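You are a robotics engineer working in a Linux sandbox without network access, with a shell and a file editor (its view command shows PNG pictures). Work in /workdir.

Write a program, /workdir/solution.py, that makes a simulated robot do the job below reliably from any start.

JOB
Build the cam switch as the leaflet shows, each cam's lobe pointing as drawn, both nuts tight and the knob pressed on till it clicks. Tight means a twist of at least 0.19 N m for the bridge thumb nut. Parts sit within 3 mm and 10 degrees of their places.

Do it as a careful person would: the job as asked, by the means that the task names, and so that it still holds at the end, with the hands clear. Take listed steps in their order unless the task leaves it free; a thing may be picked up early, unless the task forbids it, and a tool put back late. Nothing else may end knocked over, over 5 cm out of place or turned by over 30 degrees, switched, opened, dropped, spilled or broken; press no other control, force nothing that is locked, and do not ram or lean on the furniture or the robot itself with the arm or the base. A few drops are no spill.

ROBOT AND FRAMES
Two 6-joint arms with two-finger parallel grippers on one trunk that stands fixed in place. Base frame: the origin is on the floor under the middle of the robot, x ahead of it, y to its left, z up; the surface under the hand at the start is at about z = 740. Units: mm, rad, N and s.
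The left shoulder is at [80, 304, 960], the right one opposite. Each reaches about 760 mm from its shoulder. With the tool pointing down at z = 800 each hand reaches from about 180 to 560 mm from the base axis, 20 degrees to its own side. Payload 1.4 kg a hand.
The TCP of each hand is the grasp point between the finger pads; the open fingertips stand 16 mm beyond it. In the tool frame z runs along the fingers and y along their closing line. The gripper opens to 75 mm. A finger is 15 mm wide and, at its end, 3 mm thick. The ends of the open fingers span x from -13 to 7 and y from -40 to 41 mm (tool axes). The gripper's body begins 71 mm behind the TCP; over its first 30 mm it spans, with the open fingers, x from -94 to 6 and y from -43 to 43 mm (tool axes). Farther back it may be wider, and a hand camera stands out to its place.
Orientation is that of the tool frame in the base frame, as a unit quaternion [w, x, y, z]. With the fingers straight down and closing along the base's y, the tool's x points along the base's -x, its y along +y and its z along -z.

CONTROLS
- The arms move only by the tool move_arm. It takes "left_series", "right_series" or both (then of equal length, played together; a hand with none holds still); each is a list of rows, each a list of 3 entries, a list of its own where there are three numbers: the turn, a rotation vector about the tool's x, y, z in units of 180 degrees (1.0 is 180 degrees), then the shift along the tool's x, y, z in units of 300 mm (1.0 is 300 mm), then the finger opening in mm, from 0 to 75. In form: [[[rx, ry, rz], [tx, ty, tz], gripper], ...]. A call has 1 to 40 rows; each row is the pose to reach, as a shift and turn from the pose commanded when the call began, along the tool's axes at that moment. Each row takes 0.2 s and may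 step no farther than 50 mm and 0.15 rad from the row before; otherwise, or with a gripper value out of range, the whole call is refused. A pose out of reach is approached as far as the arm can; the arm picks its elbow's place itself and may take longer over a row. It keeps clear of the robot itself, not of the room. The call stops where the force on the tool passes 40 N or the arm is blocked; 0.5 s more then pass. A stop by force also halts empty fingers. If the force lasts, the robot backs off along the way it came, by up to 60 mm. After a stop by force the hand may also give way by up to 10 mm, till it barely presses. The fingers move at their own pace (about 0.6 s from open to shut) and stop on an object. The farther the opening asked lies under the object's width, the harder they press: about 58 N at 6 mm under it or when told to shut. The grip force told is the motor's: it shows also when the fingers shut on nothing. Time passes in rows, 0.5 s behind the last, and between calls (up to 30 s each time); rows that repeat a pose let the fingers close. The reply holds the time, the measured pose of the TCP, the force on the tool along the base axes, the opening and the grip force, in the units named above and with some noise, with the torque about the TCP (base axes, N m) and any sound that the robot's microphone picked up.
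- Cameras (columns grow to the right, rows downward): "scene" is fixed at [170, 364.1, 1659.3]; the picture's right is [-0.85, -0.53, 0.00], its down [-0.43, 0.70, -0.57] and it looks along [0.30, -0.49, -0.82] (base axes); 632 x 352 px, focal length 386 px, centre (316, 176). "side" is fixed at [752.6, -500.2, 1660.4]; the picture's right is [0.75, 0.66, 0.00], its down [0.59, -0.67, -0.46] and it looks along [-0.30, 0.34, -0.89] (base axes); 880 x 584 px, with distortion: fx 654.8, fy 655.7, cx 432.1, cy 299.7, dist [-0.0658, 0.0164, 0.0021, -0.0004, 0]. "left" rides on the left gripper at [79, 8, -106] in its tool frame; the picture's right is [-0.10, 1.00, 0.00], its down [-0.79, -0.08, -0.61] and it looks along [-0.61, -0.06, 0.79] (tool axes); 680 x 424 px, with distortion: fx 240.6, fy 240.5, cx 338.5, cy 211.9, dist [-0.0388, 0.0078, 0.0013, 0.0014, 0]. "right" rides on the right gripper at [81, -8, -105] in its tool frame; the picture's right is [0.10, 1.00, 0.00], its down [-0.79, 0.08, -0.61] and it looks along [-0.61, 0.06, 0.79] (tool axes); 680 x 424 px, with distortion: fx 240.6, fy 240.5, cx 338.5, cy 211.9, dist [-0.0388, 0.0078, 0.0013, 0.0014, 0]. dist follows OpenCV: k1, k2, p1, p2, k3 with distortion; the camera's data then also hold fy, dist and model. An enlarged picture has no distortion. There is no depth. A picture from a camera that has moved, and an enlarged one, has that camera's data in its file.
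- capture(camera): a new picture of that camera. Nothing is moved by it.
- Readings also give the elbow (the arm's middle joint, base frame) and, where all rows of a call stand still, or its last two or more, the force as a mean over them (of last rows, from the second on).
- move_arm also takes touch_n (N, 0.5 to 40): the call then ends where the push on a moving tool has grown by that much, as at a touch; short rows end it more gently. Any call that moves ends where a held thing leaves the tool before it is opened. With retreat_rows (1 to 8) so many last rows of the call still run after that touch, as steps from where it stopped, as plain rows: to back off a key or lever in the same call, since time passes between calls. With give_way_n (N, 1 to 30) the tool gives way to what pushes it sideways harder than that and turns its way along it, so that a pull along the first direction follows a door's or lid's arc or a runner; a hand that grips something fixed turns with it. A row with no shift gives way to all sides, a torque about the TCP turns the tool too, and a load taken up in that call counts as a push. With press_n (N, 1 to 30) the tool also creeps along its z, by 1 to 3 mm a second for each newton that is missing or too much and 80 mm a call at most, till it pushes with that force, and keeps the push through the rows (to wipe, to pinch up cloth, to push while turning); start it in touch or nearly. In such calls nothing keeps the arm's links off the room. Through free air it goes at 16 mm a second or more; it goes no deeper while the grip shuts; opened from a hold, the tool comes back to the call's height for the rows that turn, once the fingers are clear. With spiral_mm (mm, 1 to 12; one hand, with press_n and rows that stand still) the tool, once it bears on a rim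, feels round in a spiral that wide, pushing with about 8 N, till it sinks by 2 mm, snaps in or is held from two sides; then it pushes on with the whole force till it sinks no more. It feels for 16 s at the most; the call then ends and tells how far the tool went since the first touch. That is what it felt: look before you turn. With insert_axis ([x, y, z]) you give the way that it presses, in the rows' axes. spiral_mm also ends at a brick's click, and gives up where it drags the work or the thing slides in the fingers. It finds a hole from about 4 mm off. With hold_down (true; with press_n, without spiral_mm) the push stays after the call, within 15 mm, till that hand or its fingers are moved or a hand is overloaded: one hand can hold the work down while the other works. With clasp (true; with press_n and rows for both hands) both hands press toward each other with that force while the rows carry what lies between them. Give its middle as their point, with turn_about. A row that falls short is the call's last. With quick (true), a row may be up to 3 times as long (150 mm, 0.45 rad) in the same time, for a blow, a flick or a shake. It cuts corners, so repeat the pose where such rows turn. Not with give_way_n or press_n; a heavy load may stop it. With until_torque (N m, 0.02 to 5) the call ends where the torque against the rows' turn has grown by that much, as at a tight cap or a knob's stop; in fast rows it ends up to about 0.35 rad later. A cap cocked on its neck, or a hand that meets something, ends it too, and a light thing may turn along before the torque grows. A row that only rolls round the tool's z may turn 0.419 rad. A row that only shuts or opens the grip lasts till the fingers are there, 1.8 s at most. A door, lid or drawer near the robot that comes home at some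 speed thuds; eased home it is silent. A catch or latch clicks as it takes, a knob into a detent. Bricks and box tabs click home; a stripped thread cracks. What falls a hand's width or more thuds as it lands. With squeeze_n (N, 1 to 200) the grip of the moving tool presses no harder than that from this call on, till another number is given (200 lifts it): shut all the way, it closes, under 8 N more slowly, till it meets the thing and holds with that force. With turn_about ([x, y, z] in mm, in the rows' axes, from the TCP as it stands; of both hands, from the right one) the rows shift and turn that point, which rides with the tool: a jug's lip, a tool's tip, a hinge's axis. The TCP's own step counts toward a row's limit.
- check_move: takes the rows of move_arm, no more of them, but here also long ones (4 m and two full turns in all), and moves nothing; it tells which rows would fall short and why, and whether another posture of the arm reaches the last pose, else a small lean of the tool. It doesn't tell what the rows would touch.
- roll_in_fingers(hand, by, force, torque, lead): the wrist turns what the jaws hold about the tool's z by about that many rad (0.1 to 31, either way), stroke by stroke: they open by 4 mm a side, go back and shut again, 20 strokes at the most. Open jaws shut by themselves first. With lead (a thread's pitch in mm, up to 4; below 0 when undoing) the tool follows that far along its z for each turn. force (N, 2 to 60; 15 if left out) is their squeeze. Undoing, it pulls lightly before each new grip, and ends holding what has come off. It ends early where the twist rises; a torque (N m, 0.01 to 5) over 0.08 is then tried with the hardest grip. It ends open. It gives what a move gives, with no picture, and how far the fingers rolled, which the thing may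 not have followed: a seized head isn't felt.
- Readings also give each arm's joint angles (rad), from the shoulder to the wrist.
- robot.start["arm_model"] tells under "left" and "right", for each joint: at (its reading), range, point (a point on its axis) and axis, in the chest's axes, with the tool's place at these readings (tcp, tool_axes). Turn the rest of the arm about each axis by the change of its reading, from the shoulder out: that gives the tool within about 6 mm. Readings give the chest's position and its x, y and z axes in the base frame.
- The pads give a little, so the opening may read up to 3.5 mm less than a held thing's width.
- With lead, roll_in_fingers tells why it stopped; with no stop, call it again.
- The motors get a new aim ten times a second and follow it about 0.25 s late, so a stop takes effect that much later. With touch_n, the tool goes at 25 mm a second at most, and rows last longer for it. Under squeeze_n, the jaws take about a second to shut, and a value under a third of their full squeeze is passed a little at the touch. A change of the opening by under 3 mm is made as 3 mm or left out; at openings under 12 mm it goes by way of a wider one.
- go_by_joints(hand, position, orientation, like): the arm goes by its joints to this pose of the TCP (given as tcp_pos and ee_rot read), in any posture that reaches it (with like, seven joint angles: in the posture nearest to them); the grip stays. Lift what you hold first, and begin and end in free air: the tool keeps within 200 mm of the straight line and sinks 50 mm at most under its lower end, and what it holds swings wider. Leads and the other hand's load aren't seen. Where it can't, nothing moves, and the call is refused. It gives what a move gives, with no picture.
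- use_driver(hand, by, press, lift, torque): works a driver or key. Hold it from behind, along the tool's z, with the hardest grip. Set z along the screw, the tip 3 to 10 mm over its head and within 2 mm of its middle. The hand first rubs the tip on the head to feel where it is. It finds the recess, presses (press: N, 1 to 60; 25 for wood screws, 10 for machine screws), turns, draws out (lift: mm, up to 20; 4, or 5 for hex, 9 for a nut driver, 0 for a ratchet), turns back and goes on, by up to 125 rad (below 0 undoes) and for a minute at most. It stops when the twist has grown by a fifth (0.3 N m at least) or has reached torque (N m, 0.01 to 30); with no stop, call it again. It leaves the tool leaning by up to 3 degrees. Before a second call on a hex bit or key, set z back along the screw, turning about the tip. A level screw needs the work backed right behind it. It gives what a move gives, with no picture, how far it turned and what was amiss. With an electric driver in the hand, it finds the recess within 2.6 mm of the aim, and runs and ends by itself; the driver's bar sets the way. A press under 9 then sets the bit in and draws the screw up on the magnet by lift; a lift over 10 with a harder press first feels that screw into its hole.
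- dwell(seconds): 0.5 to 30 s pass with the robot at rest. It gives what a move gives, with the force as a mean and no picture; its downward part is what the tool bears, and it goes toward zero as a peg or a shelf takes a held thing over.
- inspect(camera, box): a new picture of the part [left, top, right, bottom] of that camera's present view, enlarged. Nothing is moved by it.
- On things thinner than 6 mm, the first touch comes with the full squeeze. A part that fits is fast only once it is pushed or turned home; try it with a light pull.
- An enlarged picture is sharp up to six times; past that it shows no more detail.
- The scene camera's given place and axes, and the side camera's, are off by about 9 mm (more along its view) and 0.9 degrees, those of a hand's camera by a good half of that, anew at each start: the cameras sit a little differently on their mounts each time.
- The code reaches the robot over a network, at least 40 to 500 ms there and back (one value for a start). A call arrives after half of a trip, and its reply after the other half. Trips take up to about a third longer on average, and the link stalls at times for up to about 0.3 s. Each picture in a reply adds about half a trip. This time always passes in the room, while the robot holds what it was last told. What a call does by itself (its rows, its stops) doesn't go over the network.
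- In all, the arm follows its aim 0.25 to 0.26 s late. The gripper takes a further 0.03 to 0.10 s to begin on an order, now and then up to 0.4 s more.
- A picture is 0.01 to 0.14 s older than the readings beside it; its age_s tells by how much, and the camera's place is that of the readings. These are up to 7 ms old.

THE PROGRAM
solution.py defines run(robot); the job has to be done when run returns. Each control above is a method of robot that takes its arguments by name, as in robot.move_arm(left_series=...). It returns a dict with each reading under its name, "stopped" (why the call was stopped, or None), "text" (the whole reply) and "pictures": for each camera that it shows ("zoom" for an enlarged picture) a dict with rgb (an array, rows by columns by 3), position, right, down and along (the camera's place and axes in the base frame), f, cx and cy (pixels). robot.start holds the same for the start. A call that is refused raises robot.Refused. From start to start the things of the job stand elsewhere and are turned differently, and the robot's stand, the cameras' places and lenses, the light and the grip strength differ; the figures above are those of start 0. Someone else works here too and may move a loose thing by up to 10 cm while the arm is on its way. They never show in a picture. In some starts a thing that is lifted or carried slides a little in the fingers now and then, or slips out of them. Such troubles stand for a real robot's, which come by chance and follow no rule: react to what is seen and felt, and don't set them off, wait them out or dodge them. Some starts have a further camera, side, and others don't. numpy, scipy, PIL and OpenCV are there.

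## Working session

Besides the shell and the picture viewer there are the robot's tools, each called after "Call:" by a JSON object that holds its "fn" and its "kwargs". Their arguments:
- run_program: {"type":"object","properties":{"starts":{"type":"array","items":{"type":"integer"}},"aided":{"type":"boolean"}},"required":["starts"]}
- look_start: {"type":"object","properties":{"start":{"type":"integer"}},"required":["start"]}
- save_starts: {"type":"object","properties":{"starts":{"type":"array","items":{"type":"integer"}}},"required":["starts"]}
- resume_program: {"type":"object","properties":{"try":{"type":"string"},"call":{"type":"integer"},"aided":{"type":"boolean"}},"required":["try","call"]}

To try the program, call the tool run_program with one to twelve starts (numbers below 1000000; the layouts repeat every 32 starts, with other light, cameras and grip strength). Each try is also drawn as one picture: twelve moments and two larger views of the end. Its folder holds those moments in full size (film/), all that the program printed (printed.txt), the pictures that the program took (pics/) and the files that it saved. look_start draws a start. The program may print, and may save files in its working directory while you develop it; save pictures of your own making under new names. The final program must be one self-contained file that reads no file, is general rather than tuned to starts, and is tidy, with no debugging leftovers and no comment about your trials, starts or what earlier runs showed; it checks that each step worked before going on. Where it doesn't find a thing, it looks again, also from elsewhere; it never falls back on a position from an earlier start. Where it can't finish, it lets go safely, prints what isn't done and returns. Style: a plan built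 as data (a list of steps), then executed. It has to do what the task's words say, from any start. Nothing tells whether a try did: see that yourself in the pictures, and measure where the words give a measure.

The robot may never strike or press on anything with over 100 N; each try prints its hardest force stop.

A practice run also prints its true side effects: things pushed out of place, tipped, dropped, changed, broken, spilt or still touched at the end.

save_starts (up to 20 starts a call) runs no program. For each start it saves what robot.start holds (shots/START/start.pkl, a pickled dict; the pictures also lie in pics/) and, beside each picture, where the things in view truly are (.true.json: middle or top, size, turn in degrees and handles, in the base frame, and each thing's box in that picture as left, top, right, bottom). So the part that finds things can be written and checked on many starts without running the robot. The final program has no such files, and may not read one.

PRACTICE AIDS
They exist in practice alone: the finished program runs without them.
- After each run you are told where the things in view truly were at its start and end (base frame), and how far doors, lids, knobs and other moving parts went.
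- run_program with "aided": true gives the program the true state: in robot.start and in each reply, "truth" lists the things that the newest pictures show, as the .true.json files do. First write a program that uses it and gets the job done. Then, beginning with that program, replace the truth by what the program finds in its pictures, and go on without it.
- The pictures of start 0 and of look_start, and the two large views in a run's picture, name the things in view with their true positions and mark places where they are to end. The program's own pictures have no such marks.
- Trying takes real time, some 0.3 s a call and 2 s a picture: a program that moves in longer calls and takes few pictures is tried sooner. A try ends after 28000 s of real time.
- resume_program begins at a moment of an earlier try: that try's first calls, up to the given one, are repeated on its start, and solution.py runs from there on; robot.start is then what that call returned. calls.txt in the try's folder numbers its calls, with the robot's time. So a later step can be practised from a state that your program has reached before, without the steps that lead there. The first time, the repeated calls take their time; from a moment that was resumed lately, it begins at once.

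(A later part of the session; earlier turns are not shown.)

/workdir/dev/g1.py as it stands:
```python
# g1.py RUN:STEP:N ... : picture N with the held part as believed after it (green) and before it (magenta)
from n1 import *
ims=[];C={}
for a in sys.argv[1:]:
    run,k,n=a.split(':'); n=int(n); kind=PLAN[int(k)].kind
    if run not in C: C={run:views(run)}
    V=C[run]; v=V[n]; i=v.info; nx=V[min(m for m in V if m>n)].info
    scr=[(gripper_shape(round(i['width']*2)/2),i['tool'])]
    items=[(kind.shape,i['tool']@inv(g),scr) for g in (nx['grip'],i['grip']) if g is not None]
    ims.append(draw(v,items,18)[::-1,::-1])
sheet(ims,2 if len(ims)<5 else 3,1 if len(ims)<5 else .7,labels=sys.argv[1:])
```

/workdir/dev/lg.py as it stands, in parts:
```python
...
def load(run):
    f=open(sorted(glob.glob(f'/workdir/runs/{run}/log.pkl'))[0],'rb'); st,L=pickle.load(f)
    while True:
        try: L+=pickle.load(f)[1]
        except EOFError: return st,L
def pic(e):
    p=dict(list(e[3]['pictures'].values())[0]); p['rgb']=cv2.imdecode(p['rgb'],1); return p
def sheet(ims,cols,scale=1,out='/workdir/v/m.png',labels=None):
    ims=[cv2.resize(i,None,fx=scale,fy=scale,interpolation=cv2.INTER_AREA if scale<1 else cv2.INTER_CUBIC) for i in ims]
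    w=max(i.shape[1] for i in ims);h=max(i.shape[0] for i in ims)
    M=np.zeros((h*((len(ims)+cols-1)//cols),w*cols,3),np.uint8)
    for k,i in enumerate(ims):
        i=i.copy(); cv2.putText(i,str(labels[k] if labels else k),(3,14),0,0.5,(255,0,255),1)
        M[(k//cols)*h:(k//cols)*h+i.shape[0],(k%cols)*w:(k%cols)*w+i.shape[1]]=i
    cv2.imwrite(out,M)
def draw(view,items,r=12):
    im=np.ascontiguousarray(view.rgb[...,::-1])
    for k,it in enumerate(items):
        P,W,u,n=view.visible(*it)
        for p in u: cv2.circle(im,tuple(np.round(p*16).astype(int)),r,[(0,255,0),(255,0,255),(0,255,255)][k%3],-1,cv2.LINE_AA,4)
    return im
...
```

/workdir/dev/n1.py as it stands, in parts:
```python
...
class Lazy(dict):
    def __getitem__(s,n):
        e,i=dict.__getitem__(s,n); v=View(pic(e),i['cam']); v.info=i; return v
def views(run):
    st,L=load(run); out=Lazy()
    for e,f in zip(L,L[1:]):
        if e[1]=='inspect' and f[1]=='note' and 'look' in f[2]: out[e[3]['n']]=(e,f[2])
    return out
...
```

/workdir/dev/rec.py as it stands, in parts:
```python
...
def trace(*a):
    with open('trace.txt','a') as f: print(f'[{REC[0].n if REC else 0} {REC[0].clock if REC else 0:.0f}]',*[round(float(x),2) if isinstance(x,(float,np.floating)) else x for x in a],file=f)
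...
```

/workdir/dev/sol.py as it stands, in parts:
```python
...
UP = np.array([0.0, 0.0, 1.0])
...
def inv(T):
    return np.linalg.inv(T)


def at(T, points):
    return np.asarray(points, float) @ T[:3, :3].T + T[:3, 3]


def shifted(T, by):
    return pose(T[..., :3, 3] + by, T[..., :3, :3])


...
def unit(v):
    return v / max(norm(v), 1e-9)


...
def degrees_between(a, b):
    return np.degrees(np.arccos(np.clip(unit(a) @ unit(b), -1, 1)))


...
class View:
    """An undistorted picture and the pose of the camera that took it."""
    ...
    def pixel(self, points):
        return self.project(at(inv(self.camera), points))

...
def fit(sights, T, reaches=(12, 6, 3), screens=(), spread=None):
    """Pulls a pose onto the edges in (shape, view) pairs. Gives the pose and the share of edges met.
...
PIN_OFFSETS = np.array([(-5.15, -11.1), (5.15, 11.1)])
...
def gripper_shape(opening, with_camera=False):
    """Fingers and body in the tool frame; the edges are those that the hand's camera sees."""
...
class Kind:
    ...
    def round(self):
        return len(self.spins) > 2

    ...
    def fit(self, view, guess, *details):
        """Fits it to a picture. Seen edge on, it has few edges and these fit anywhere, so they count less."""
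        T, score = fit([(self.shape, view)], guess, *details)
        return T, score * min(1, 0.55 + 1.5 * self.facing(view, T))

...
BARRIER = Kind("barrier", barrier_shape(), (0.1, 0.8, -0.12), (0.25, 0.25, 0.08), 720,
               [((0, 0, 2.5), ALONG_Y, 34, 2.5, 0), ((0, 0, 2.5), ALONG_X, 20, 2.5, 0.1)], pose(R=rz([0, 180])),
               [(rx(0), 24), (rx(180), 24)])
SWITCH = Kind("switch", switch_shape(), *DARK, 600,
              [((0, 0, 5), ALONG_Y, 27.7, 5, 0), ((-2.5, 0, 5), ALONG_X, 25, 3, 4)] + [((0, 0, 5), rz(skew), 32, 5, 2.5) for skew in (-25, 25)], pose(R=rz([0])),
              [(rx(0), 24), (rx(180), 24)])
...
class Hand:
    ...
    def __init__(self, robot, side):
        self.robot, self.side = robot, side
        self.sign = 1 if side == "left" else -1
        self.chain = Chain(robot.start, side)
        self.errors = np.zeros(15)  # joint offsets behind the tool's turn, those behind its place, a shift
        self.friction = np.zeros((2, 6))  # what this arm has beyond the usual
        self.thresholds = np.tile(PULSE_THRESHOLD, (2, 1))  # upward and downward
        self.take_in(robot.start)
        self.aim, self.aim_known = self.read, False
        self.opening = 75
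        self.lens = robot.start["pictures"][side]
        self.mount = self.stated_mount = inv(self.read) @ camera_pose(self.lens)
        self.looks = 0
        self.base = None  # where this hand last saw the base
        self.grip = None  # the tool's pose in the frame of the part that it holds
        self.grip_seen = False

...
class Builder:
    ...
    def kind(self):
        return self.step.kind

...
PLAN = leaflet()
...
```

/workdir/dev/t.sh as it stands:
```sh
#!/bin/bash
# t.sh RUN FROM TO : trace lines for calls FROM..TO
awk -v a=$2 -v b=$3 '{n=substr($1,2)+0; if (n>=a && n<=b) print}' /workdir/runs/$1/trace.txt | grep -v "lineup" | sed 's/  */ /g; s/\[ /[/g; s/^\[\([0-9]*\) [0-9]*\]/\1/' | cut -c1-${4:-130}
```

View /workdir/v/m.png

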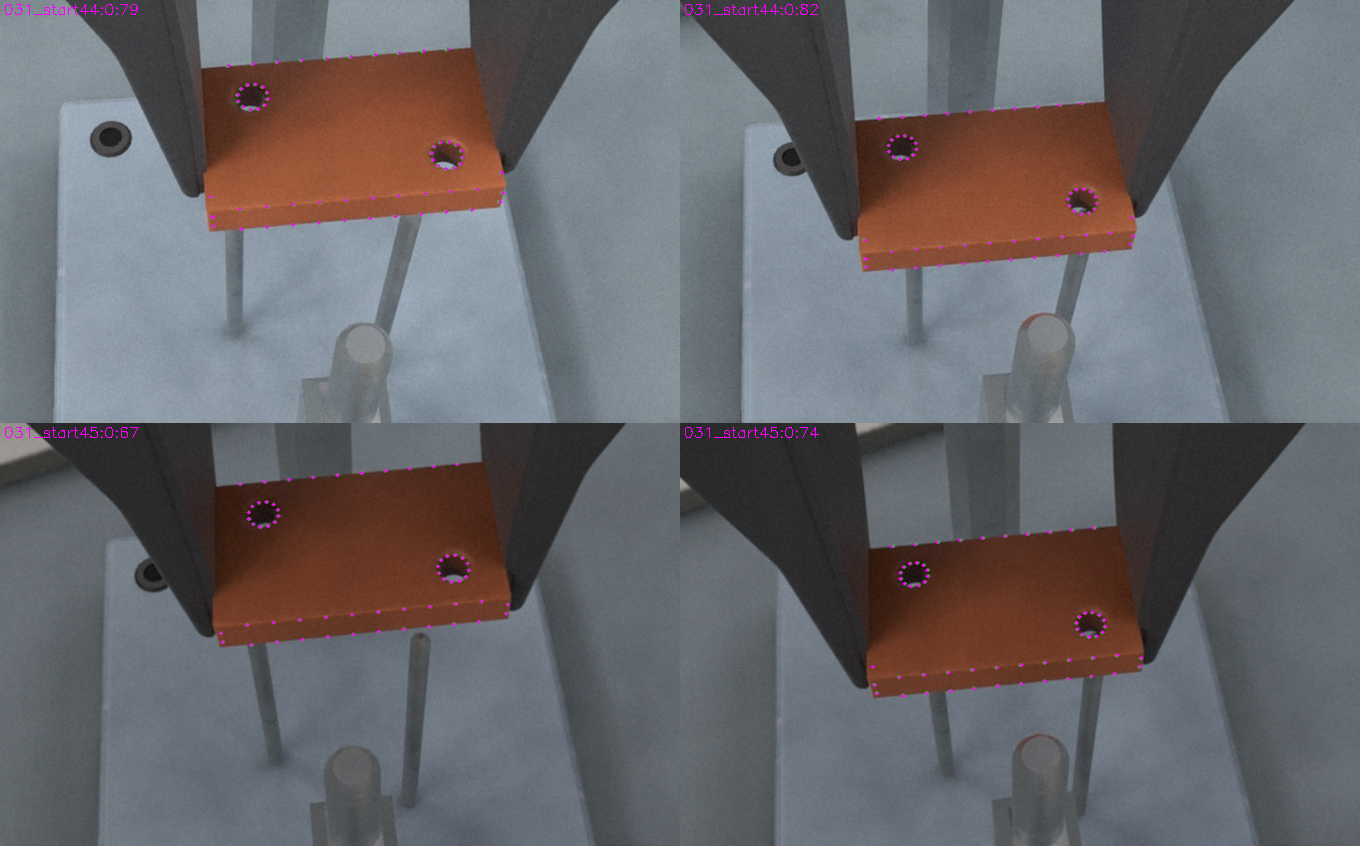

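```bash
cd /workdir/dev; cat n1.py | head -30; cat > h4.py <<'E'
from n1 import *
ims=[]
for run,ns in (('031_start44',(56,59,79,82,86)),('031_start45',(55,58,67,74)),('031_start48',None),('031_start42',None)):
    V=views(run)
    if ns is None:
        ns=[int(l.split()[0][1:]) for l in open(f'../runs/{run}/trace.txt') if 'entered' in l][:1]
    for n in ns:
        v=V[n]; i=v.info; nx=V[min(m for m in V if m>n)].info
        scr=[(gripper_shape(round(i['width']*2)/2),i['tool'])]
        T=i['tool']@inv(nx['grip']); ray=unit(at(T,BARRIER.middle)-v.camera[:3,3])
        out=[]
        for d in (-6,-3,0,3,6):
            F,s=fit([(BARRIER.shape,v)],shifted(T,ray*d),(6,3,3),scr)
            out.append(f'{(F[:3,3]-T[:3,3])@ray:.1f}/{s:.2f}')
        print(run,n,'pad',at(inv(i['tool'])@T,BARRIER.middle),out,'f',round(v.f))
    p=v.pixel(at(T,[[*PIN_OFFSETS[0],5],[*PIN_OFFSETS[1],5]]))
    big=View(dict(rgb=cv2.resize(v.rgb,None,fx=5,fy=5,interpolation=cv2.INTER_CUBIC),f=v.f*5,cx=(v.centre[0]+.5)*5,cy=(v.centre[1]+.5)*5),v.camera)
    im=draw(big,[(BARRIER.shape,T,scr)],24)
    for x,y in (p*5).astype(int): ims.append(im[max(0,y-150):y+150,max(0,x-170):x+170][::-1,::-1])
sheet(ims,4)
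E
python3 h4.py
```

```text
from lg import *
import sol
class Lazy(dict):
    def __getitem__(s,n):
        e,i=dict.__getitem__(s,n); v=View(pic(e),i['cam']); v.info=i; return v
def views(run):
    st,L=load(run); out=Lazy()
    for e,f in zip(L,L[1:]):
        if e[1]=='inspect' and f[1]=='note' and 'look' in f[2]: out[e[3]['n']]=(e,f[2])
    return out
def nut(p):
    R,Rb,zc,rc,H,c,rh,rh2,c2=p
    shape = Shape()
    shape.cone(AXIS, 0, rc, zc, rc, 1, 3)
    shape.cone(AXIS, zc, R, H-c, R, 1, 5)
    shape.cone(AXIS, H-c, Rb, H, Rb-c)
    shape.circle(AXIS,0,rc+.01,1,20); shape.circle(AXIS,zc,Rb,1,32); shape.circle(AXIS,H-c,Rb+.01,.7,32); shape.circle(AXIS,H,Rb-c,.7,32)
    shape.circle(AXIS,H,rh,1,12)
    return shape
if __name__=='__main__':
    V=views('020_start0'); S=[]
    for n in (505,507,510,518,527,542,570):
        v=V[n]; i=v.info; scr=[(gripper_shape(round(i['width']*2)/2),i['tool'])]
        g=i['tool']@inv(i['grip']) if i['grip'] is not None else pose([431.5,259,738.5])
        T,s=track(NUT.shape,[v],g,8,scr); S.append([v,T,scr]); print(n,s,T[:3,3])
    def score(p,keep=False):
        sh=nut(p); t=0
        for it in S:
            T,s=fit([(sh,it[0])],it[1],(5,3,3),it[2]); t+=s
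            if keep: it[1]=T
031_start44 56 pad [ 0.97 -0.26 13.45] ['-3.8/0.54', '-0.3/0.66', '-0.2/0.66', '1.3/0.65', '1.3/0.64'] f 1433
031_start44 59 pad [ 1.36 -0.28 12.99] ['-3.7/0.58', '-0.0/0.66', '-0.0/0.66', '2.1/0.66', '-0.3/0.60'] f 1258
031_start44 79 pad [ 0.12 -0.46 14.8 ] ['-3.0/0.66', '-2.9/0.66', '0.2/0.68', '0.1/0.69', '0.2/0.68'] f 1202
031_start44 82 pad [ 0.29 -0.44 14.53] ['-2.9/0.68', '-2.1/0.70', '0.1/0.72', '0.0/0.71', '0.1/0.71'] f 1112
031_start44 86 pad [ 0.52 -0.44 14.19] ['-2.8/0.68', '-1.7/0.68', '0.0/0.73', '0.0/0.73', '0.1/0.73'] f 1132
031_start45 55 pad [-0.78  0.08 10.52] ['-3.5/0.53', '-1.4/0.61', '0.1/0.64', '0.3/0.65', '0.5/0.65'] f 1434
031_start45 58 pad [0.9  0.03 8.23] ['-3.7/0.60', '-0.8/0.62', '-0.8/0.61', '2.7/0.63', '2.9/0.62'] f 1180
031_start45 67 pad [-0.97 -0.15 10.85] ['-3.5/0.64', '0.0/0.72', '0.0/0.72', '0.1/0.72', '0.1/0.72'] f 1196
031_start45 74 pad [-1.01 -0.21 10.87] ['-2.1/0.66', '-1.4/0.67', '0.0/0.71', '0.0/0.71', '0.0/0.71'] f 1110
031_start48 75 pad [ 0.21 -0.02  8.02] ['-0.9/0.54', '0.0/0.63', '0.0/0.63', '0.0/0.64', '0.0/0.63'] f 966Traceback (most recent call last):
    m, n = a.shape[-2:]
    ^^^^
ValueError: not enough values to unpack (expected 2, got 0)

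During handling of the above exception, another exception occurred:

Traceback (most recent call last):
  File "/workdir/dev/h4.py", line 10, in <module>
    T=i['tool']@inv(nx['grip']); ray=unit(at(T,BARRIER.middle)-v.camera[:3,3])
                ~~~^^^^^^^^^^^^
  File "/workdir/dev/sol.py", line 68, in inv
    return np.linalg.inv(T)
           ~~~~~~~~~~~~~^^^
numpy.linalg.LinAlgError: 0-dimensional array given. Array must be at least two-dimensional
```

View /workdir/v/m.png

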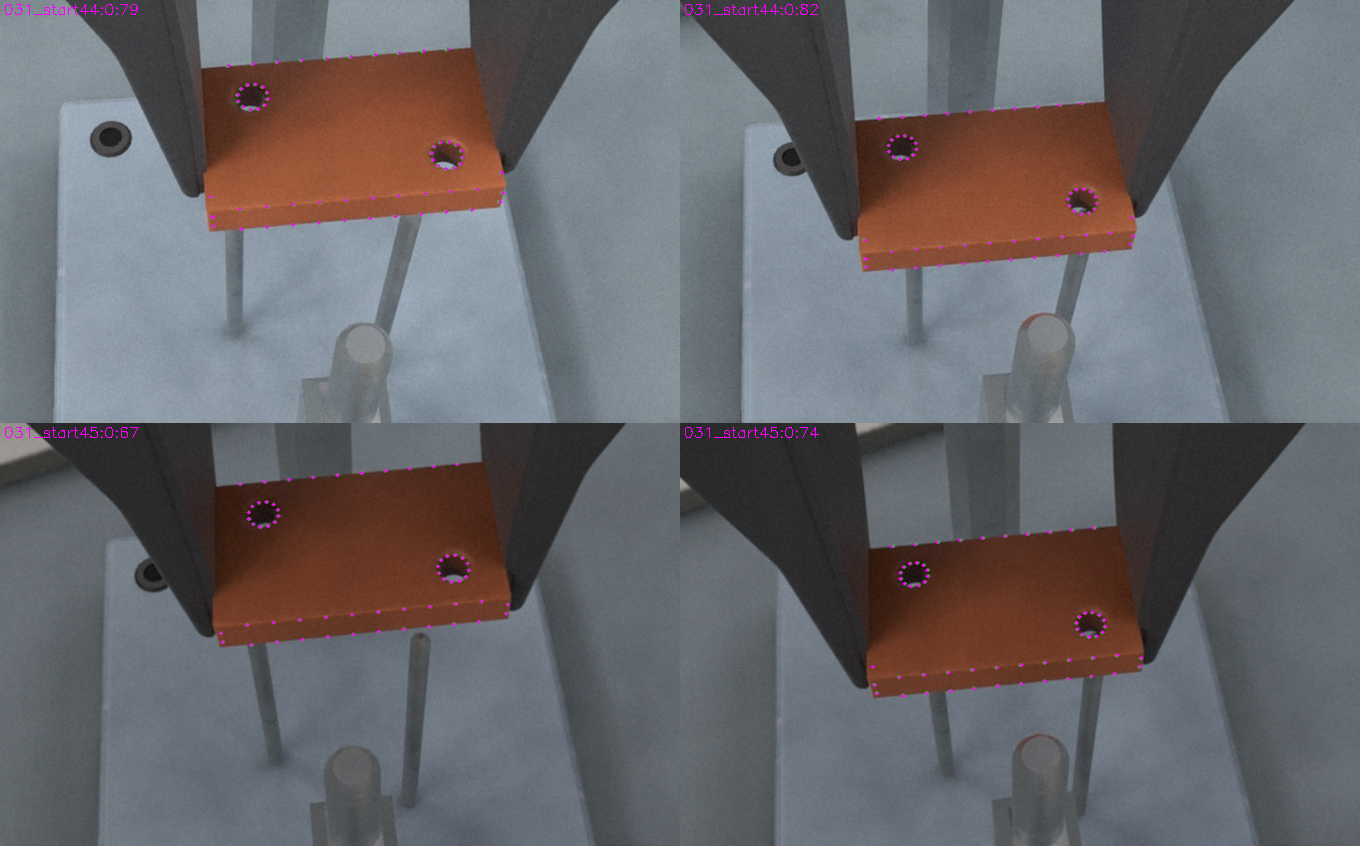

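```bash
cd /workdir/dev; sed -i "s/nx=V\[min(m for m in V if m>n)\].info/nx=V[min(m for m in V if m>n)].info; nx=nx if nx['grip'] is not None else i/" h4.py; sed -i "s/for x,y in (p\*5).astype(int): ims.append(\(.*\))$/for x,y in (p*5).astype(int): ims.append(\1); ims.append(np.ascontiguousarray(big.rgb[...,::-1])[max(0,y-150):y+150,max(0,x-170):x+170][::-1,::-1])/" h4.py; python3 h4.py | tail -2
```

```text
031_start48 75 pad [ 0.21 -0.02  8.02] ['-0.9/0.54', '0.0/0.63', '0.0/0.63', '0.0/0.64', '0.0/0.63'] f 966
031_start42 72 pad [ 1.02 -0.08 10.49] ['-1.0/0.61', '-0.1/0.62', '0.0/0.62', '4.2/0.66', '4.2/0.66'] f 993
```

View /workdir/v/m.png

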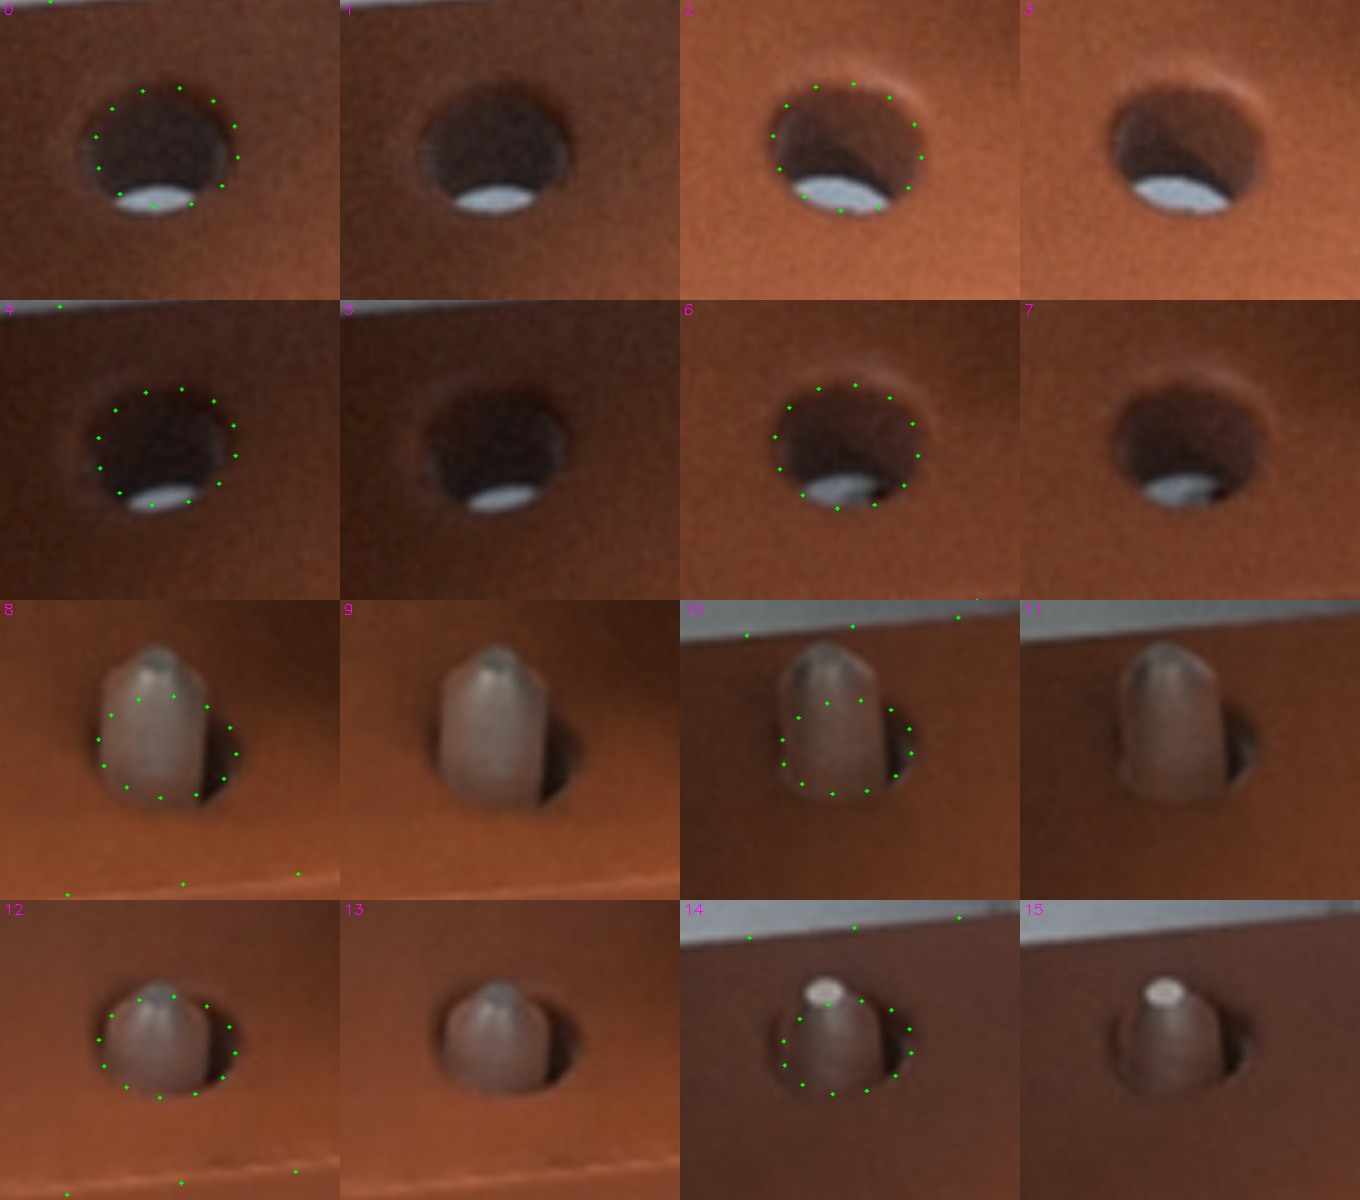

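```bash
cd /workdir; cat > dev/h5.py <<'E'
import re,sys,glob,numpy as np
np.set_printoptions(precision=1,suppress=True,linewidth=200)
S={}
for f in sorted(glob.glob(f'/workdir/runs/{sys.argv[1]}*/trace.txt')):
    k=-1
    for l in open(f):
        w=l.replace('[',' ').replace(']',' ').split()
        if w[2]=='===': k=w[5]+w[6] if w[5]=='thumb' else w[-1]
        elif w[2]=='entered': S.setdefault(k,[]).append(float(w[5]))
for k in S: print(k,np.sort(S[k]))
E
python3 dev/h5.py 031; awk '/=== step 15/{f=1} f' runs/031_start43/trace.txt | grep -v " base \| grip " | sed 's/  */ /g; s/\[ /[/g' | cut -c1-120 | head -60
```

```text
barrier [-13.7 -10.5  -9.5  -9.4  -9.1  -8.9  -8.7  -8.6  -8.5  -8.5  -8.3  -7.9  -7.7  -7.6  -7.5  -7.5  -7.1  -7.1  -7.   -7.   -6.9  -6.8  -6.8  -6.6  -6.4  -6.4  -6.1  -6.1  -6.   -5.8  -5.8  -5.8  -5.5
  -5.2  -4.9  -4.8  -4.6  -4.6  -4.   -4.   -3.8  -3.1  -2.9  -2.9  -2.9  -2.8  -2.7  -2.5  -2.5  -2.5  -2.4  -1.9  -1.9  -1.7  -1.7  -1.6  -1.4  -1.3  -1.1  -1.   -0.8  -0.3]
switch [-12.2  -9.8  -9.5  -8.7  -8.4  -8.3  -8.2  -8.2  -8.1  -8.   -7.9  -7.7  -7.7  -7.5  -7.5  -7.1  -7.1  -7.1  -7.   -6.8  -6.6  -6.6  -6.6  -6.5  -6.5  -6.4  -6.2  -6.1  -6.   -5.9  -5.8  -5.7  -5.4
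  -5.3  -5.1  -5.   -4.1  -3.2  -3.1  -2.8  -0.9  -0.8   0.5]
cam [-11.6 -11.2 -11.2 -10.8 -10.7 -10.6 -10.5 -10.4 -10.  -10.  -10.   -9.9  -9.7  -9.6  -9.5  -9.5  -9.1  -9.1  -8.8  -8.6  -8.5  -8.4  -8.4  -8.4  -8.3  -8.2  -8.2  -8.2  -8.   -7.9  -7.7  -7.7  -7.5
  -7.3  -7.2  -7.   -7.   -6.3  -5.8  -5.4]
bridge [-13.3 -10.   -9.1  -9.1  -8.7  -7.9  -7.8  -1.6  -0.8   0.2   0.5   1.1   1.2   1.2   1.5   2.3   2.5   2.7   2.8   2.9   3.5   3.5   4.4   4.5   4.6   4.9   5.    5.    5.    5.4   6.    7.    7.2
   7.5]
thumbnut [-6.8 -6.6 -6.5 -6.5 -6.4 -6.4 -6.4 -6.4 -6.2 -6.2 -6.1 -5.5 -5.1 -1.1 -1.1 -0.2 -0.1 -0.1  0.1  0.5  1.4]
knob [-9.5 -7.2 -6.9 -6.4 -1.9 -0.7 -0.7 -0.7 -0.6 -0.6 -0.6 -0.6 -0.6 -0.6 -0.6 -0.6 -0.5 -0.5 -0.4]
[1439 2689] === step 15 knob
[1442 2694] spot knob [475.53 -344.25 753. ] 0.83 True
[1442 2694] fetch knob right [inf 0.22] [481.19 -347.31 738.72] 0.89 24.25 40.4
[1444 2701] again 0.75 [0.97 3.43 1.28] [0.26 -0.36 1.65]
[1446 2704] again 0.64 [0.4 0.55 -0.59] [0.11 -0.31 0.52]
[1446 2704] lineup 0 4.51 [0.36 -0.9 -0.74 -0.27] -2.56
[1447 2706] lineup 1 1.42 [-0.21 -0.31 0.23 -0.28] 1.53
[1448 2706] again 0.64 [-0. -0.47 -0.26] [-0.1 0.04 0.18]
[1448 2706] lineup 0 2.12 [-0.17 -0.46 0.3 -0.29] 1.21
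[1449 2707] lineup 1 1.57 [-0.45 -0.4 -0.07 -0.34] 3.22
[1450 2708] lineup 2 1.48 [-0.45 -0.38 -0.07 -0.34] 3.22
[1451 2708] again 0.6 [0.06 -0.35 -0.28] [-0.19 -0.03 0.05]
[1451 2708] lineup 0 2.21 [-0.42 -0.54 -0.07 -0.32] 2.97
[1452 2711] lineup 1 1.67 [-0.41 -0.42 0. -0.33] 2.89
[1453 2712] lineup 2 1.77 [-0.4 -0.44 0.04 -0.3 ] 2.86
[1455 2714] closed 22.8 59.0
[1457 2717] route 15 right 0.18 1.2 2.22
[1460 2723] gap 33.35 [-1.77 4.55] [3.28 1.63 0.06] 0.3
[1463 2727] gap 11.1 [0.43 0.05] [0.8 0.43 0.03] 0.31
[1463 2727] lineup 0 2.7 [1.27 -0.58 -0.11 0.08] -11.1
[1464 2729] lineup 1 1.14 [1.26 -0.24 0.1 0.16] -11.02
[1465 2730] lineup 2 0.93 [1.23 -0.01 -0.26 0.1 ] -10.8
[1468 2731] gap 10.73 [-2.25 0.94] [1. 1.25 0.26] 0.45
[1468 2731] lineup 0 1.8 [1.23 -0.15 0.53 0.06] -10.73
[1469 2734] lineup 1 1.32 [1.2 0.18 0.32 0.01] -10.52
[1470 2735] lineup 2 1.51 [1.14 -0.32 -0.01 0.15] -9.93
[1473 2736] gap 8.44 [0.15 2.67] [1.56 0.55 -0.06] 0.63
[1473 2736] lineup 0 1.31 [0.96 0.12 -0.36 0.09] -8.44
[1474 2738] lineup 1 0.78 [0.93 0. 0.26 0.06] -8.13
[1476 2738] gap 8.51 [-1.54 1.15] [1.2 1.02 0.18] 0.64
[1476 2738] lineup 0 0.99 [0.97 -0.06 0.31 0.06] -8.51
[1477 2740] lineup 1 0.57 [0.8 0.07 -0.12 0.14] -6.99
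[1479 2740] gap 7.05 [-0.92 1.7 ] [1.36 0.89 0.1 ] 0.77
[1479 2740] lineup 0 0.34 [0.81 0.07 0.07 0.08] -7.05
[1482 2744] entered [0.6 -1.63 -0.55] [0.8 0.51 0.09]
[1485 2748] gap 12.75 [2.59 -5.86] [-0.1 0.1 0.08] 0.55
[1488 2751] gap 7.66 [0.32 -0.4 ] [0.77 0.45 0.07] 0.54
[1488 2751] lineup 0 2.3 [0.88 -0.5 -0.02 0.08] -7.66
[1489 2754] lineup 1 2.22 [0.56 -0.48 -0.02 0.14] -4.83
[1490 2755] lineup 2 3.83 [0.08 -0.83 -0.01 0.08] -0.7
[1493 2756] gap 0.18 [0.84 -1.47] [0.91 0.49 0.08] 1.41
[1496 2760] gap 7.75 [0.88 -1.59] [0.62 0.46 0.06] 0.71
[1496 2760] lineup 0 3.66 [0.89 -0.8 -0.03 0.07] -7.75
[1497 2763] lineup 1 0.9 [0.88 -0.05 -0.23 0.14] -7.72
[1499 2763] gap 7.99 [-0.48 1.45] [1.25 0.68 0.06] 0.61
[1499 2763] lineup 0 0.35 [0.91 -0.06 -0.03 0.08] -7.99
[1502 2766] entered [1.29 -2.21 -0.53] [0.46 0.2 0.07]
[1505 2770] gap 11.91 [2.85 -5.74] [-0.31 -0.16 0.07] 0.3
[1508 2773] gap 3.1 [2.13 -4.04] [-0.33 -0.12 0.07] 0.49
[1508 2773] lineup 0 5.37 [0.36 -1.17 -0.07 0.1 ] -3.1
[1509 2776] lineup 1 2.49 [0.09 -0.53 0.15 0.07] -0.76
[1510 2777] lineup 2 2.51 [-0.01 -0.55 0.05 0.08] 0.04
[1513 2778] gap 0.31 [1.42 -2.04] [0.63 0.18 0.05] 1.18
[1516 2781] gap 4.31 [1.71 -2.59] [0.29 0.02 0.04] 0.69
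[1516 2781] lineup 0 4.16 [0.5 -0.9 -0.14 0.09] -4.31
[1517 2784] lineup 1 1.06 [0.36 -0.18 -0.17 0.13] -3.16
[1519 2784] gap 3.51 [-0.26 0.56] [1.03 0.58 0.09] 0.84
[1519 2784] lineup 0 0.22 [0.4 -0.04 0.02 0.08] -3.51
[1522 2787] entered [1.06 -2.18 -0.59] [0.65 0.25 0.09]
[1525 2791] gap 10.62 [2.77 -5.77] [-0.43 -0.2 0.09] 0.27
```

```bash
cd /workdir/dev; python3 g1.py 031_start43:15:1479 031_start43:15:1482 031_start43:15:1499 031_start43:15:1502; ./t.sh 031_start43 1455 1503 | grep "base\|grip" | head -14; ./t.sh 031_start43 1523 1600 | head -20
```

```text
1457 grip 0.71 22.4 [-0.06 -0.01 0.12] [-0.15 0.07 0.01]
1460 base 0.64 [-0.08 -0.9 -0.71] [-0.23 -0.26 -0.16]
1460 grip 0.81 22.4 [-0.04 0.08 -0.12] [0.06 0.1 -0.1 ]
1463 base 0.69 [-0.24 0.72 0.18] [-0.04 -0.06 0.08]
1463 grip 0.79 22.4 [0. 0.01 0.01] [-0.03 -0.07 0.22]
1468 base 0.69 [0.25 -0.69 -0.12] [-0.04 0.08 -0.06]
1468 grip 0.79 22.4 [-0.03 -0.07 0.05] [0.03 0.07 -0.03]
1473 base 0.69 [-0.81 1.23 0.22] [0.03 -0.07 0.15]
1473 grip 0.79 22.4 [0.02 0.07 -0.05] [0.01 -0.07 0.28]
1476 base 0.71 [-0.02 -0.01 -0.07] [-0.02 -0.02 0.03]
1476 grip 0.79 22.4 [0.02 -0.07 0.03] [-0.05 -0.01 0.04]
1479 base 0.7 [0.15 -0.26 0.01] [-0. 0. -0.04]
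1479 grip 0.78 22.4 [-0.02 0.02 -0.01] [-0.01 0.02 0.01]
1482 base 0.7 [0.4 -0.64 -0.12] [-0.12 -0.01 -0.09]
1525 base 0.69 [-0.52 0.5 0.64] [0.17 0.06 0.09]
1525 grip 0.76 22.4 [-0.01 0.04 -0.02] [0.02 0.01 0.28]
1525 gap 10.62 [2.77 -5.77] [-0.43 -0.2 0.09] 0.27
1528 base 0.7 [0.31 -0.25 -0.07] [-0.04 0.03 -0.07]
1528 grip 0.75 22.4 [-0.03 -0.03 0.02] [0.04 0.09 0.04]
1528 gap 7.88 [1.02 -2.03] [0.47 0.26 0.08] 0.56
1531 base 0.7 [0.09 -0.48 -0.26] [0.01 -0.07 -0.03]
1531 grip 0.77 22.4 [0.03 -0.04 0.02] [-0.03 -0.07 0.39]
1531 gap 7.16 [-0.23 0.78] [1.13 0.51 0.08] 0.62
1534 base 0.69 [0.21 0.52 -0.05] [-0.12 -0.01 0.05]
1534 grip 0.78 22.4 [-0.02 0.03 0.06] [0.12 0.06 0.69]
1534 entered [1.57 -3.1 -0.58] [0.32 0.12 0.07]
1537 base 0.69 [-0.07 -0.9 0.29] [0.09 0.04 -0.07]
1537 grip 0.74 22.4 [-0. 0.01 0.03] [0.1 -0. 0.09]
1537 gap 11.68 [2.63 -5.18] [-0.37 -0.22 0.07] 0.1
1540 base 0.7 [0.24 0.09 -0.17] [0. 0.01 -0.02]
1540 grip 0.76 22.4 [-0.02 -0.06 0. ] [-0.06 0.05 0.6 ]
1540 TROUBLE the knob does not go over its posts
1540 route 15 right 0.14 1.2 2.22
1543 base 0.64 [0.37 -0.08 -0.54] [0.18 -0.03 -0.08]
```

View /workdir/v/m.png

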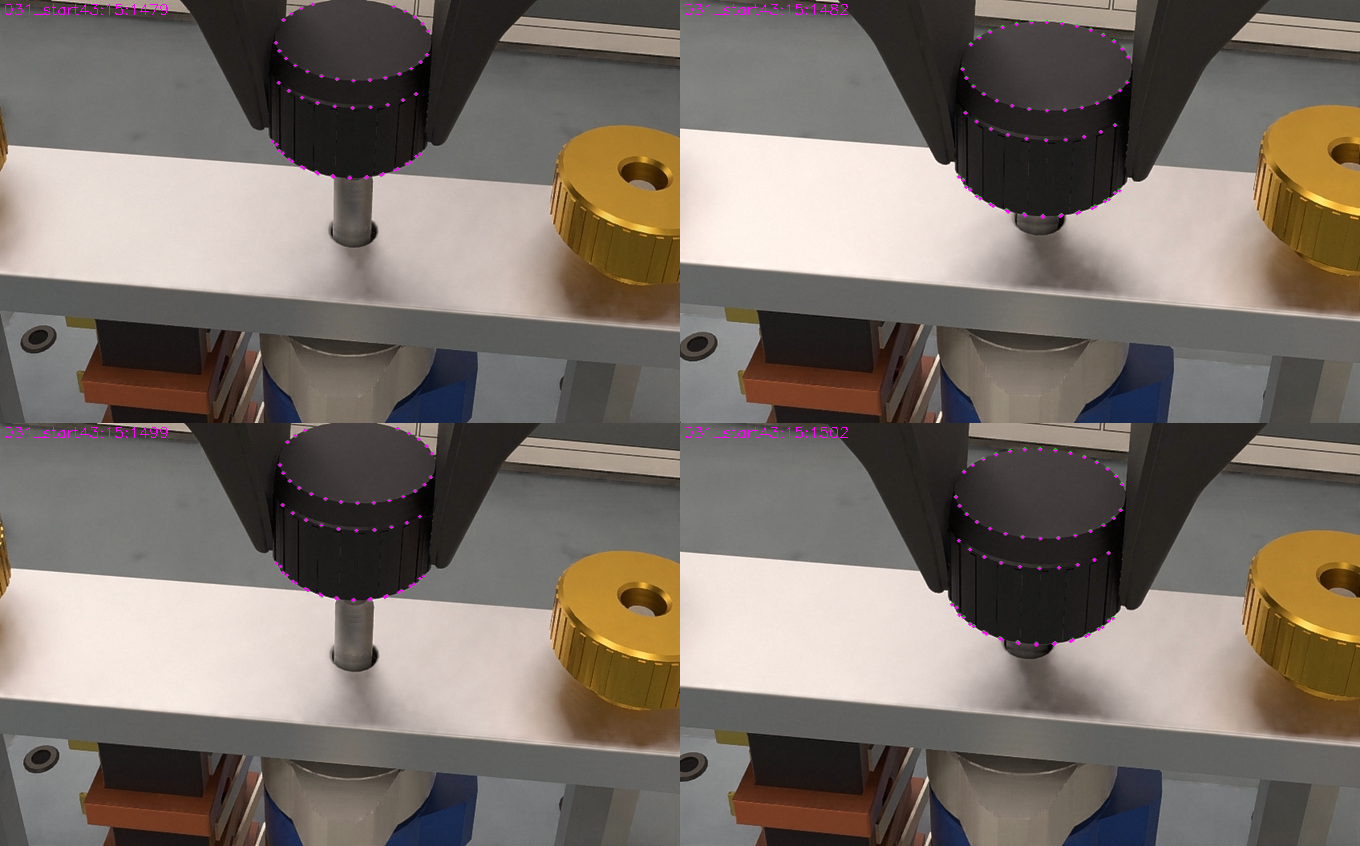

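```bash
cd /workdir/dev; cat > h6.py <<'E'
from n1 import *
import os
R=[]
for f in sorted(glob.glob('../runs/031*/trace.txt')+glob.glob('../runs/029*/trace.txt')):
    run=f.split('/')[2]; V=views(run); k=-1; last=None
    for l in open(f):
        w=l.replace('[',' ').replace(']',' ').split()
        if w[2]=='===': k=int(w[4])
        elif w[2]=='gap': last=(int(w[0]),np.array(list(map(float,w[3:6]))))
        elif w[2]=='entered':
            n=int(w[0]); e,i=dict.__getitem__(V,n); d=np.array(list(map(float,w[3:9])))
            ray=unit(PLAN[k].seat[:3,3]+UP*PLAN[k].travel-at(inv(i['base']),i['cam'][:3,3])); u=unit(ray[:2])
            ew,iw=dict.__getitem__(V,n-1)
            R.append(dict(run=run,n=n,k=k,d=d,along=d[:2]@u,side=u[0]*d[1]-u[1]*d[0],ang=degrees_between(ray,-UP),close=(pic(e)|{'rgb':list(e[3]['pictures'].values())[0]['rgb']},i),wide=(pic(ew)|{'rgb':list(ew[3]['pictures'].values())[0]['rgb']},iw),last=last,
               before=(lambda m:[(pic(dict.__getitem__(V,j)[0])|{'rgb':list(dict.__getitem__(V,j)[0][3]['pictures'].values())[0]['rgb']},dict.__getitem__(V,j)[1]) for j in (m-1,m)])(last[0])))
pickle.dump(R,open('entries.pkl','wb'))
for name in ('barrier','switch','cam','bridge','nut','knob'):
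    S=[r for r in R if name in PLAN[r['k']].kind.name]
    A=np.array([[r['along'],r['side'],r['d'][2],r['ang']] for r in S]); ok=A[:,2]<-4.5
    print(name,'in',ok.sum(),'mean',A[ok].mean(0),'sd',A[ok].std(0),'| miss',(~ok).sum(),A[~ok].mean(0) if (~ok).any() else '',A[~ok].std(0) if (~ok).any() else '')
for r in R:
    if r['k']==15: print(r['run'],r['n'],np.array([r['along'],r['side'],r['d'][2],r['ang']]))
E
python3 h6.py
```

```text
barrier in 65 mean [-0.26 -0.22 -7.21 55.84] sd [ 2.08  0.38  1.91 12.98] | miss 29 [-0.35  0.43 -1.62 41.97] [ 2.76  1.26  2.61 17.04]
switch in 55 mean [-0.38 -0.18 -7.14 54.5 ] sd [ 0.52  0.31  1.43 14.14] | miss 10 [ 0.13 -0.28 -1.71 59.86] [ 0.94  0.73  1.72 18.61]
cam in 60 mean [-1.24 -0.34 -8.9  52.72] sd [ 0.69  1.64  1.5  19.63] | miss 0  
bridge in 8 mean [-0.01  0.34 -9.57 47.53] sd [ 0.8   1.14  1.66 19.72] | miss 29 [ 0.83  2.08  2.99 35.22] [ 2.6   1.96  2.69 16.01]
nut in 17 mean [ 0.44  0.03 -6.28 50.35] sd [ 0.45  0.16  0.42 18.05] | miss 9 [-0.7  -0.37 -0.08 43.51] [ 1.12  1.22  0.73 18.59]
knob in 6 mean [ 0.25  0.04 -7.02 52.89] sd [ 0.31  0.2   1.2  19.37] | miss 15 [-2.54 -0.4  -0.67 52.68] [1.67 0.54 0.35 2.73]
029_start37 1476 [ 0.55  0.11 -6.29 75.08]
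029_start41 964 [-0.2  -0.12 -5.81 56.29]
031_start42 910 [-2.44 -0.06 -0.4  49.64]
031_start42 929 [ 0.24 -0.17 -1.95 48.62]
031_start42 938 [-1.5  -0.28 -0.45 48.39]
031_start42 952 [ 0.11  0.17 -6.4  48.8 ]
031_start43 1482 [-1.68 -0.45 -0.55 53.94]
031_start43 1502 [-2.31 -1.1  -0.53 53.6 ]
031_start43 1522 [-2.26 -0.86 -0.59 53.6 ]
031_start43 1534 [-3.22 -1.3  -0.58 53.26]
031_start43 1562 [-2.14 -0.27 -0.62 53.23]
031_start43 1684 [-2.26 -0.17 -0.61 52.51]
031_start43 2090 [-1.4   0.72 -0.7  52.13]
031_start43 2279 [-5.9  -1.36 -0.58 52.75]
031_start43 2498 [-4.07 -0.49 -0.57 52.73]
031_start43 2510 [-5.83 -0.03 -0.65 52.81]
031_start43 2658 [-3.16  0.11 -0.6  52.33]
031_start47 1050 [ 0.54  0.37 -6.94 13.31]
031_start48 910 [-0.21 -0.31 -0.73 60.65]
031_start48 924 [ 0.55 -0.25 -9.51 62.72]
031_start51 862 [-0.07 -0.03 -7.17 61.14]
```

```bash
cd /workdir; awk '{n=substr($1,2)+0; if (n>=1900 && n<=1975) print}' runs/031_start43/trace.txt | grep -v " base \| grip " | sed 's/  */ /g; s/\[ /[/g' | cut -c1-120 | head -48; cd dev; python3 - <<'E'
from lg import *
R=pickle.load(open('entries.pkl','rb'))
for r in R:
    if PLAN[r['k']].kind in (BARRIER,SWITCH) and (r['d'][2]>-4.5 or abs(r['along'])>1.5): print(r['run'],r['n'],r['k'],np.array([r['along'],r['side'],r['d'][2],r['ang']]),r['d'][3:])
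E
```

```text
[1901 3182] gap 8.56 [0.08 -1.86] [0.82 0.06 -0.02] 0.78
[1901 3182] lineup 0 3.83 [0.98 -0.84 0.18 -0.09] -8.56
[1902 3185] lineup 1 3.63 [0.41 -0.8 0. -0.08] -3.52
[1903 3186] lineup 2 2.63 [0.01 -0.57 0.15 -0.12] -0.11
[1906 3187] gap 0.16 [0.4 -2.04] [1.12 0.16 -0. ] 1.59
[1909 3191] gap 7.96 [-0.03 -3.11] [0.59 0.2 0.06] 0.86
[1909 3191] lineup 0 4.94 [0.92 -1.06 0.37 -0.08] -7.96
[1910 3193] lineup 1 2.55 [0.83 -0.53 0.25 -0.09] -7.21
[1911 3194] lineup 2 2.58 [0.74 -0.57 0.07 -0.11] -6.44
[1914 3195] gap 0.64 [2.47 -3.26] [0.83 -0.33 -0.13] 1.52
[1917 3199] gap 5.13 [0.96 -3.34] [0.64 -0.04 -0.03] 1.1
[1917 3199] lineup 0 4.76 [0.59 -1.05 0.11 -0.08] -5.13
[1918 3201] lineup 1 1.38 [0.5 -0.29 0.1 -0.11] -4.33
[1919 3202] lineup 2 2.42 [0.36 -0.53 0.01 -0.09] -3.14
[1922 3203] gap 1.31 [0.41 -0.4 ] [1.45 0.16 -0.1 ] 1.48
[1925 3207] gap 8.51 [-0.05 -1.33] [0.84 0.09 -0.06] 0.69
[1925 3207] lineup 0 3.27 [0.98 -0.71 0.15 -0.12] -8.51
[1926 3209] lineup 1 5.41 [0.34 -1.19 0.15 -0.19] -2.97
[1927 3210] lineup 2 3.88 [0.05 -0.85 0.15 -0.19] -0.4
[1930 3211] gap 0.69 [1.76 -3.29] [1.37 0.15 -0.16] 2.13
[1933 3215] gap 8.92 [0.22 -2.52] [0.79 0.19 -0.02] 0.85
[1933 3215] lineup 0 4.6 [1.03 -1. 0.22 -0.11] -8.92
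[1934 3217] lineup 1 3.79 [0.74 -0.84 -0.13 -0.17] -6.4
[1935 3218] lineup 2 2.64 [0.36 -0.58 0.08 -0.11] -3.17
[1938 3219] gap 0.33 [0.81 -2.77] [1.12 0.27 -0.03] 1.78
[1941 3223] gap 8.43 [0.26 -2.98] [0.66 0.23 0. ] 0.86
[1941 3223] lineup 0 4.96 [0.97 -1.08 0.27 -0.1 ] -8.43
[1942 3225] lineup 1 5.55 [0.19 -1.22 0.16 -0.17] -1.63
[1943 3226] lineup 2 3.82 [0.04 -0.84 0.06 -0.12] -0.31
[1946 3228] gap 0.41 [1.77 -3.16] [1.32 0.18 -0.13] 2.07
[1949 3231] gap 9.06 [0.77 -2.53] [0.9 0.14 -0.08] 0.94
[1949 3231] lineup 0 4.8 [1.04 -1.06 0.06 -0.11] -9.06
[1950 3233] lineup 1 2.65 [0.77 -0.59 -0.09 -0.19] -6.67
[1951 3234] lineup 2 3.95 [0.28 -0.88 -0.06 -0.22] -2.39
[1954 3236] gap 0.57 [1.32 -3.69] [0.96 0.25 -0.09] 1.84
[1957 3239] gap 8.3 [0.09 -2.24] [0.66 0.25 -0.03] 0.7
[1957 3239] lineup 0 4.15 [0.95 -0.9 0.22 -0.11] -8.3
[1958 3242] lineup 1 1.95 [0.83 -0.43 0.07 -0.18] -7.23
[1959 3243] lineup 2 2.02 [0.82 -0.44 0.09 -0.16] -7.16
[1962 3244] TROUBLE the knob does not go over its posts
[1962 3244] route 15 right 0.16 1.2 2.22
[1965 3248] gap 31.63 [-1.89 2.6 ] [2.57 1. -0.04] 0.38
[1968 3251] gap 5.96 [1.01 -3.94] [0.23 0.02 -0.03] 0.79
[1968 3251] lineup 0 5.54 [0.69 -1.22 0.17 -0.09] -5.96
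[1969 3253] lineup 1 2.08 [0.52 -0.46 -0.06 -0.21] -4.49
[1970 3254] lineup 2 3.71 [0.14 -0.82 -0.08 -0.22] -1.24
[1973 3256] gap 0.15 [0.87 -2.32] [1.01 0.2 -0.09] 1.57
029_start33 140 0 [-11.28   1.   -11.88  49.39] [-1.47 45.63 -3.53]
029_start33 149 0 [-11.58   0.96 -11.66  49.29] [-1.19 46.09 -2.72]
029_start34 154 0 [-10.2    2.53  -0.23  88.04] [-0.04  0.08 -2.44]
029_start34 168 0 [ 1.61  2.61 -0.73 87.77] [0.08 0.51 4.81]
029_start36 861 7 [ 1.25 -0.15 -3.36 66.06] [ 0.48 21.06 -1.42]
029_start39 305 3 [-4.41  0.19 11.1  45.45] [-0.77 42.8  -1.38]
029_start39 347 3 [-0.76 -0.16 -0.76 44.39] [ 0.07 -0.02 -0.36]
029_start40 149 1 [ 2.23 -2.2   0.29 72.95] [ 0.7   0.85 -0.74]
029_start40 160 1 [-1.89  0.42 -6.12 74.34] [-0.22 -1.17  0.39]
029_start40 582 4 [-0.13 -0.55  0.55  4.55] [0.16 0.21 0.01]
029_start41 429 9 [ 9.64  4.55 -2.63 59.72] [ 5.35 27.15 11.91]
031_start42 176 3 [-0.98 -0.31 -0.77 42.68] [-0.43 -0.11  0.11]
031_start44 82 0 [-0.22  1.24 -2.55 30.93] [-0.39 -0.47  0.6 ]
031_start44 133 0 [-0.65  0.5  -2.68 32.46] [-0.74  0.63 -0.27]
031_start44 194 0 [-0.24  1.08 -2.54 34.53] [-1.37  1.74 -0.08]
031_start44 255 0 [-0.35  1.27 -2.9  32.19] [-0.2   0.48 -0.23]
031_start45 70 0 [ 0.29  1.27 -2.76 31.59] [-1.58  0.    0.36]
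031_start45 139 0 [ 0.26  0.69 -3.08 32.32] [-0.71  1.55  0.12]
031_start45 222 0 [-0.38  1.63 -2.47 31.76] [-0.84 -0.38  0.11]
031_start45 239 0 [-0.68  0.94 -2.92 31.63] [ 0.14 -0.19 -0.3 ]
031_start45 301 0 [ 0.17  1.29 -2.88 31.  ] [-0.66  0.02  0.25]
031_start46 76 0 [  1.62  -0.49 -10.48  34.42] [ 0.75 -2.95  0.92]
031_start46 305 6 [  4.23   0.43 -13.69  34.08] [  1.49 -28.27   0.32]
031_start46 317 6 [-0.48 -0.32 -1.73 31.61] [0.64 0.25 0.36]
031_start46 331 6 [-0.49 -0.61 -1.62 31.3 ] [-0.07  0.6   0.  ]
031_start46 340 6 [-0.49 -0.56 -1.44 30.85] [-1.01  0.95 -0.28]
031_start46 354 6 [-0.28 -1.   -1.13 30.7 ] [-0.91  1.19 -0.03]
031_start46 363 6 [-0.27 -1.38 -1.31 30.49] [-1.66  1.55 -0.32]
031_start46 372 6 [-0.48 -0.06 -1.04 30.26] [-1.91  1.84 -0.27]
031_start46 387 6 [-0.36 -0.47 -1.86 32.15] [ 0.85 -0.56 -0.25]
031_start46 403 6 [-0.2  -0.49 -1.92 31.85] [ 0.65 -0.52  0.2 ]
031_start46 412 6 [-0.26 -0.6  -1.68 31.62] [-0.16 -0.07  0.08]
031_start46 575 9 [ 0.98 -0.3  -3.75 31.28] [-1.1  -0.56 -0.42]
031_start47 139 1 [-0.52  0.44 -4.12 66.02] [-0.49 -1.14 -0.01]
031_start47 335 6 [-0.22 -0.49 -2.39 58.36] [-0.8  -0.72  0.12]
031_start47 352 6 [-0.78 -0.19 -0.28 57.32] [-1.16 -0.66  0.5 ]
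031_start47 494 9 [-0.    0.17 -3.97 59.11] [ 0.54 -0.71  0.83]
031_start49 508 7 [-0.58 -0.25 -3.15 62.95] [-0.63 -0.41  0.01]
031_start49 636 10 [-0.7  -0.1  -2.79 66.37] [ 0.87 -0.5  -0.24]
031_start50 351 6 [-0.01 -0.51 -4.02 73.79] [-0.47 -0.04 -0.49]
031_start53 404 4 [-0.69  0.19 -3.25 65.96] [-0.42  0.2  -0.13]
031_start53 550 7 [ 0.18  0.2  -0.91 65.14] [0.15 0.36 0.33]
031_start53 563 7 [ 0.79 -0.71  0.49 64.39] [ 0.33 -0.3  -0.22]
031_start53 572 7 [-0.51  0.35 -0.81 64.15] [-0.74 -1.21  0.04]
```

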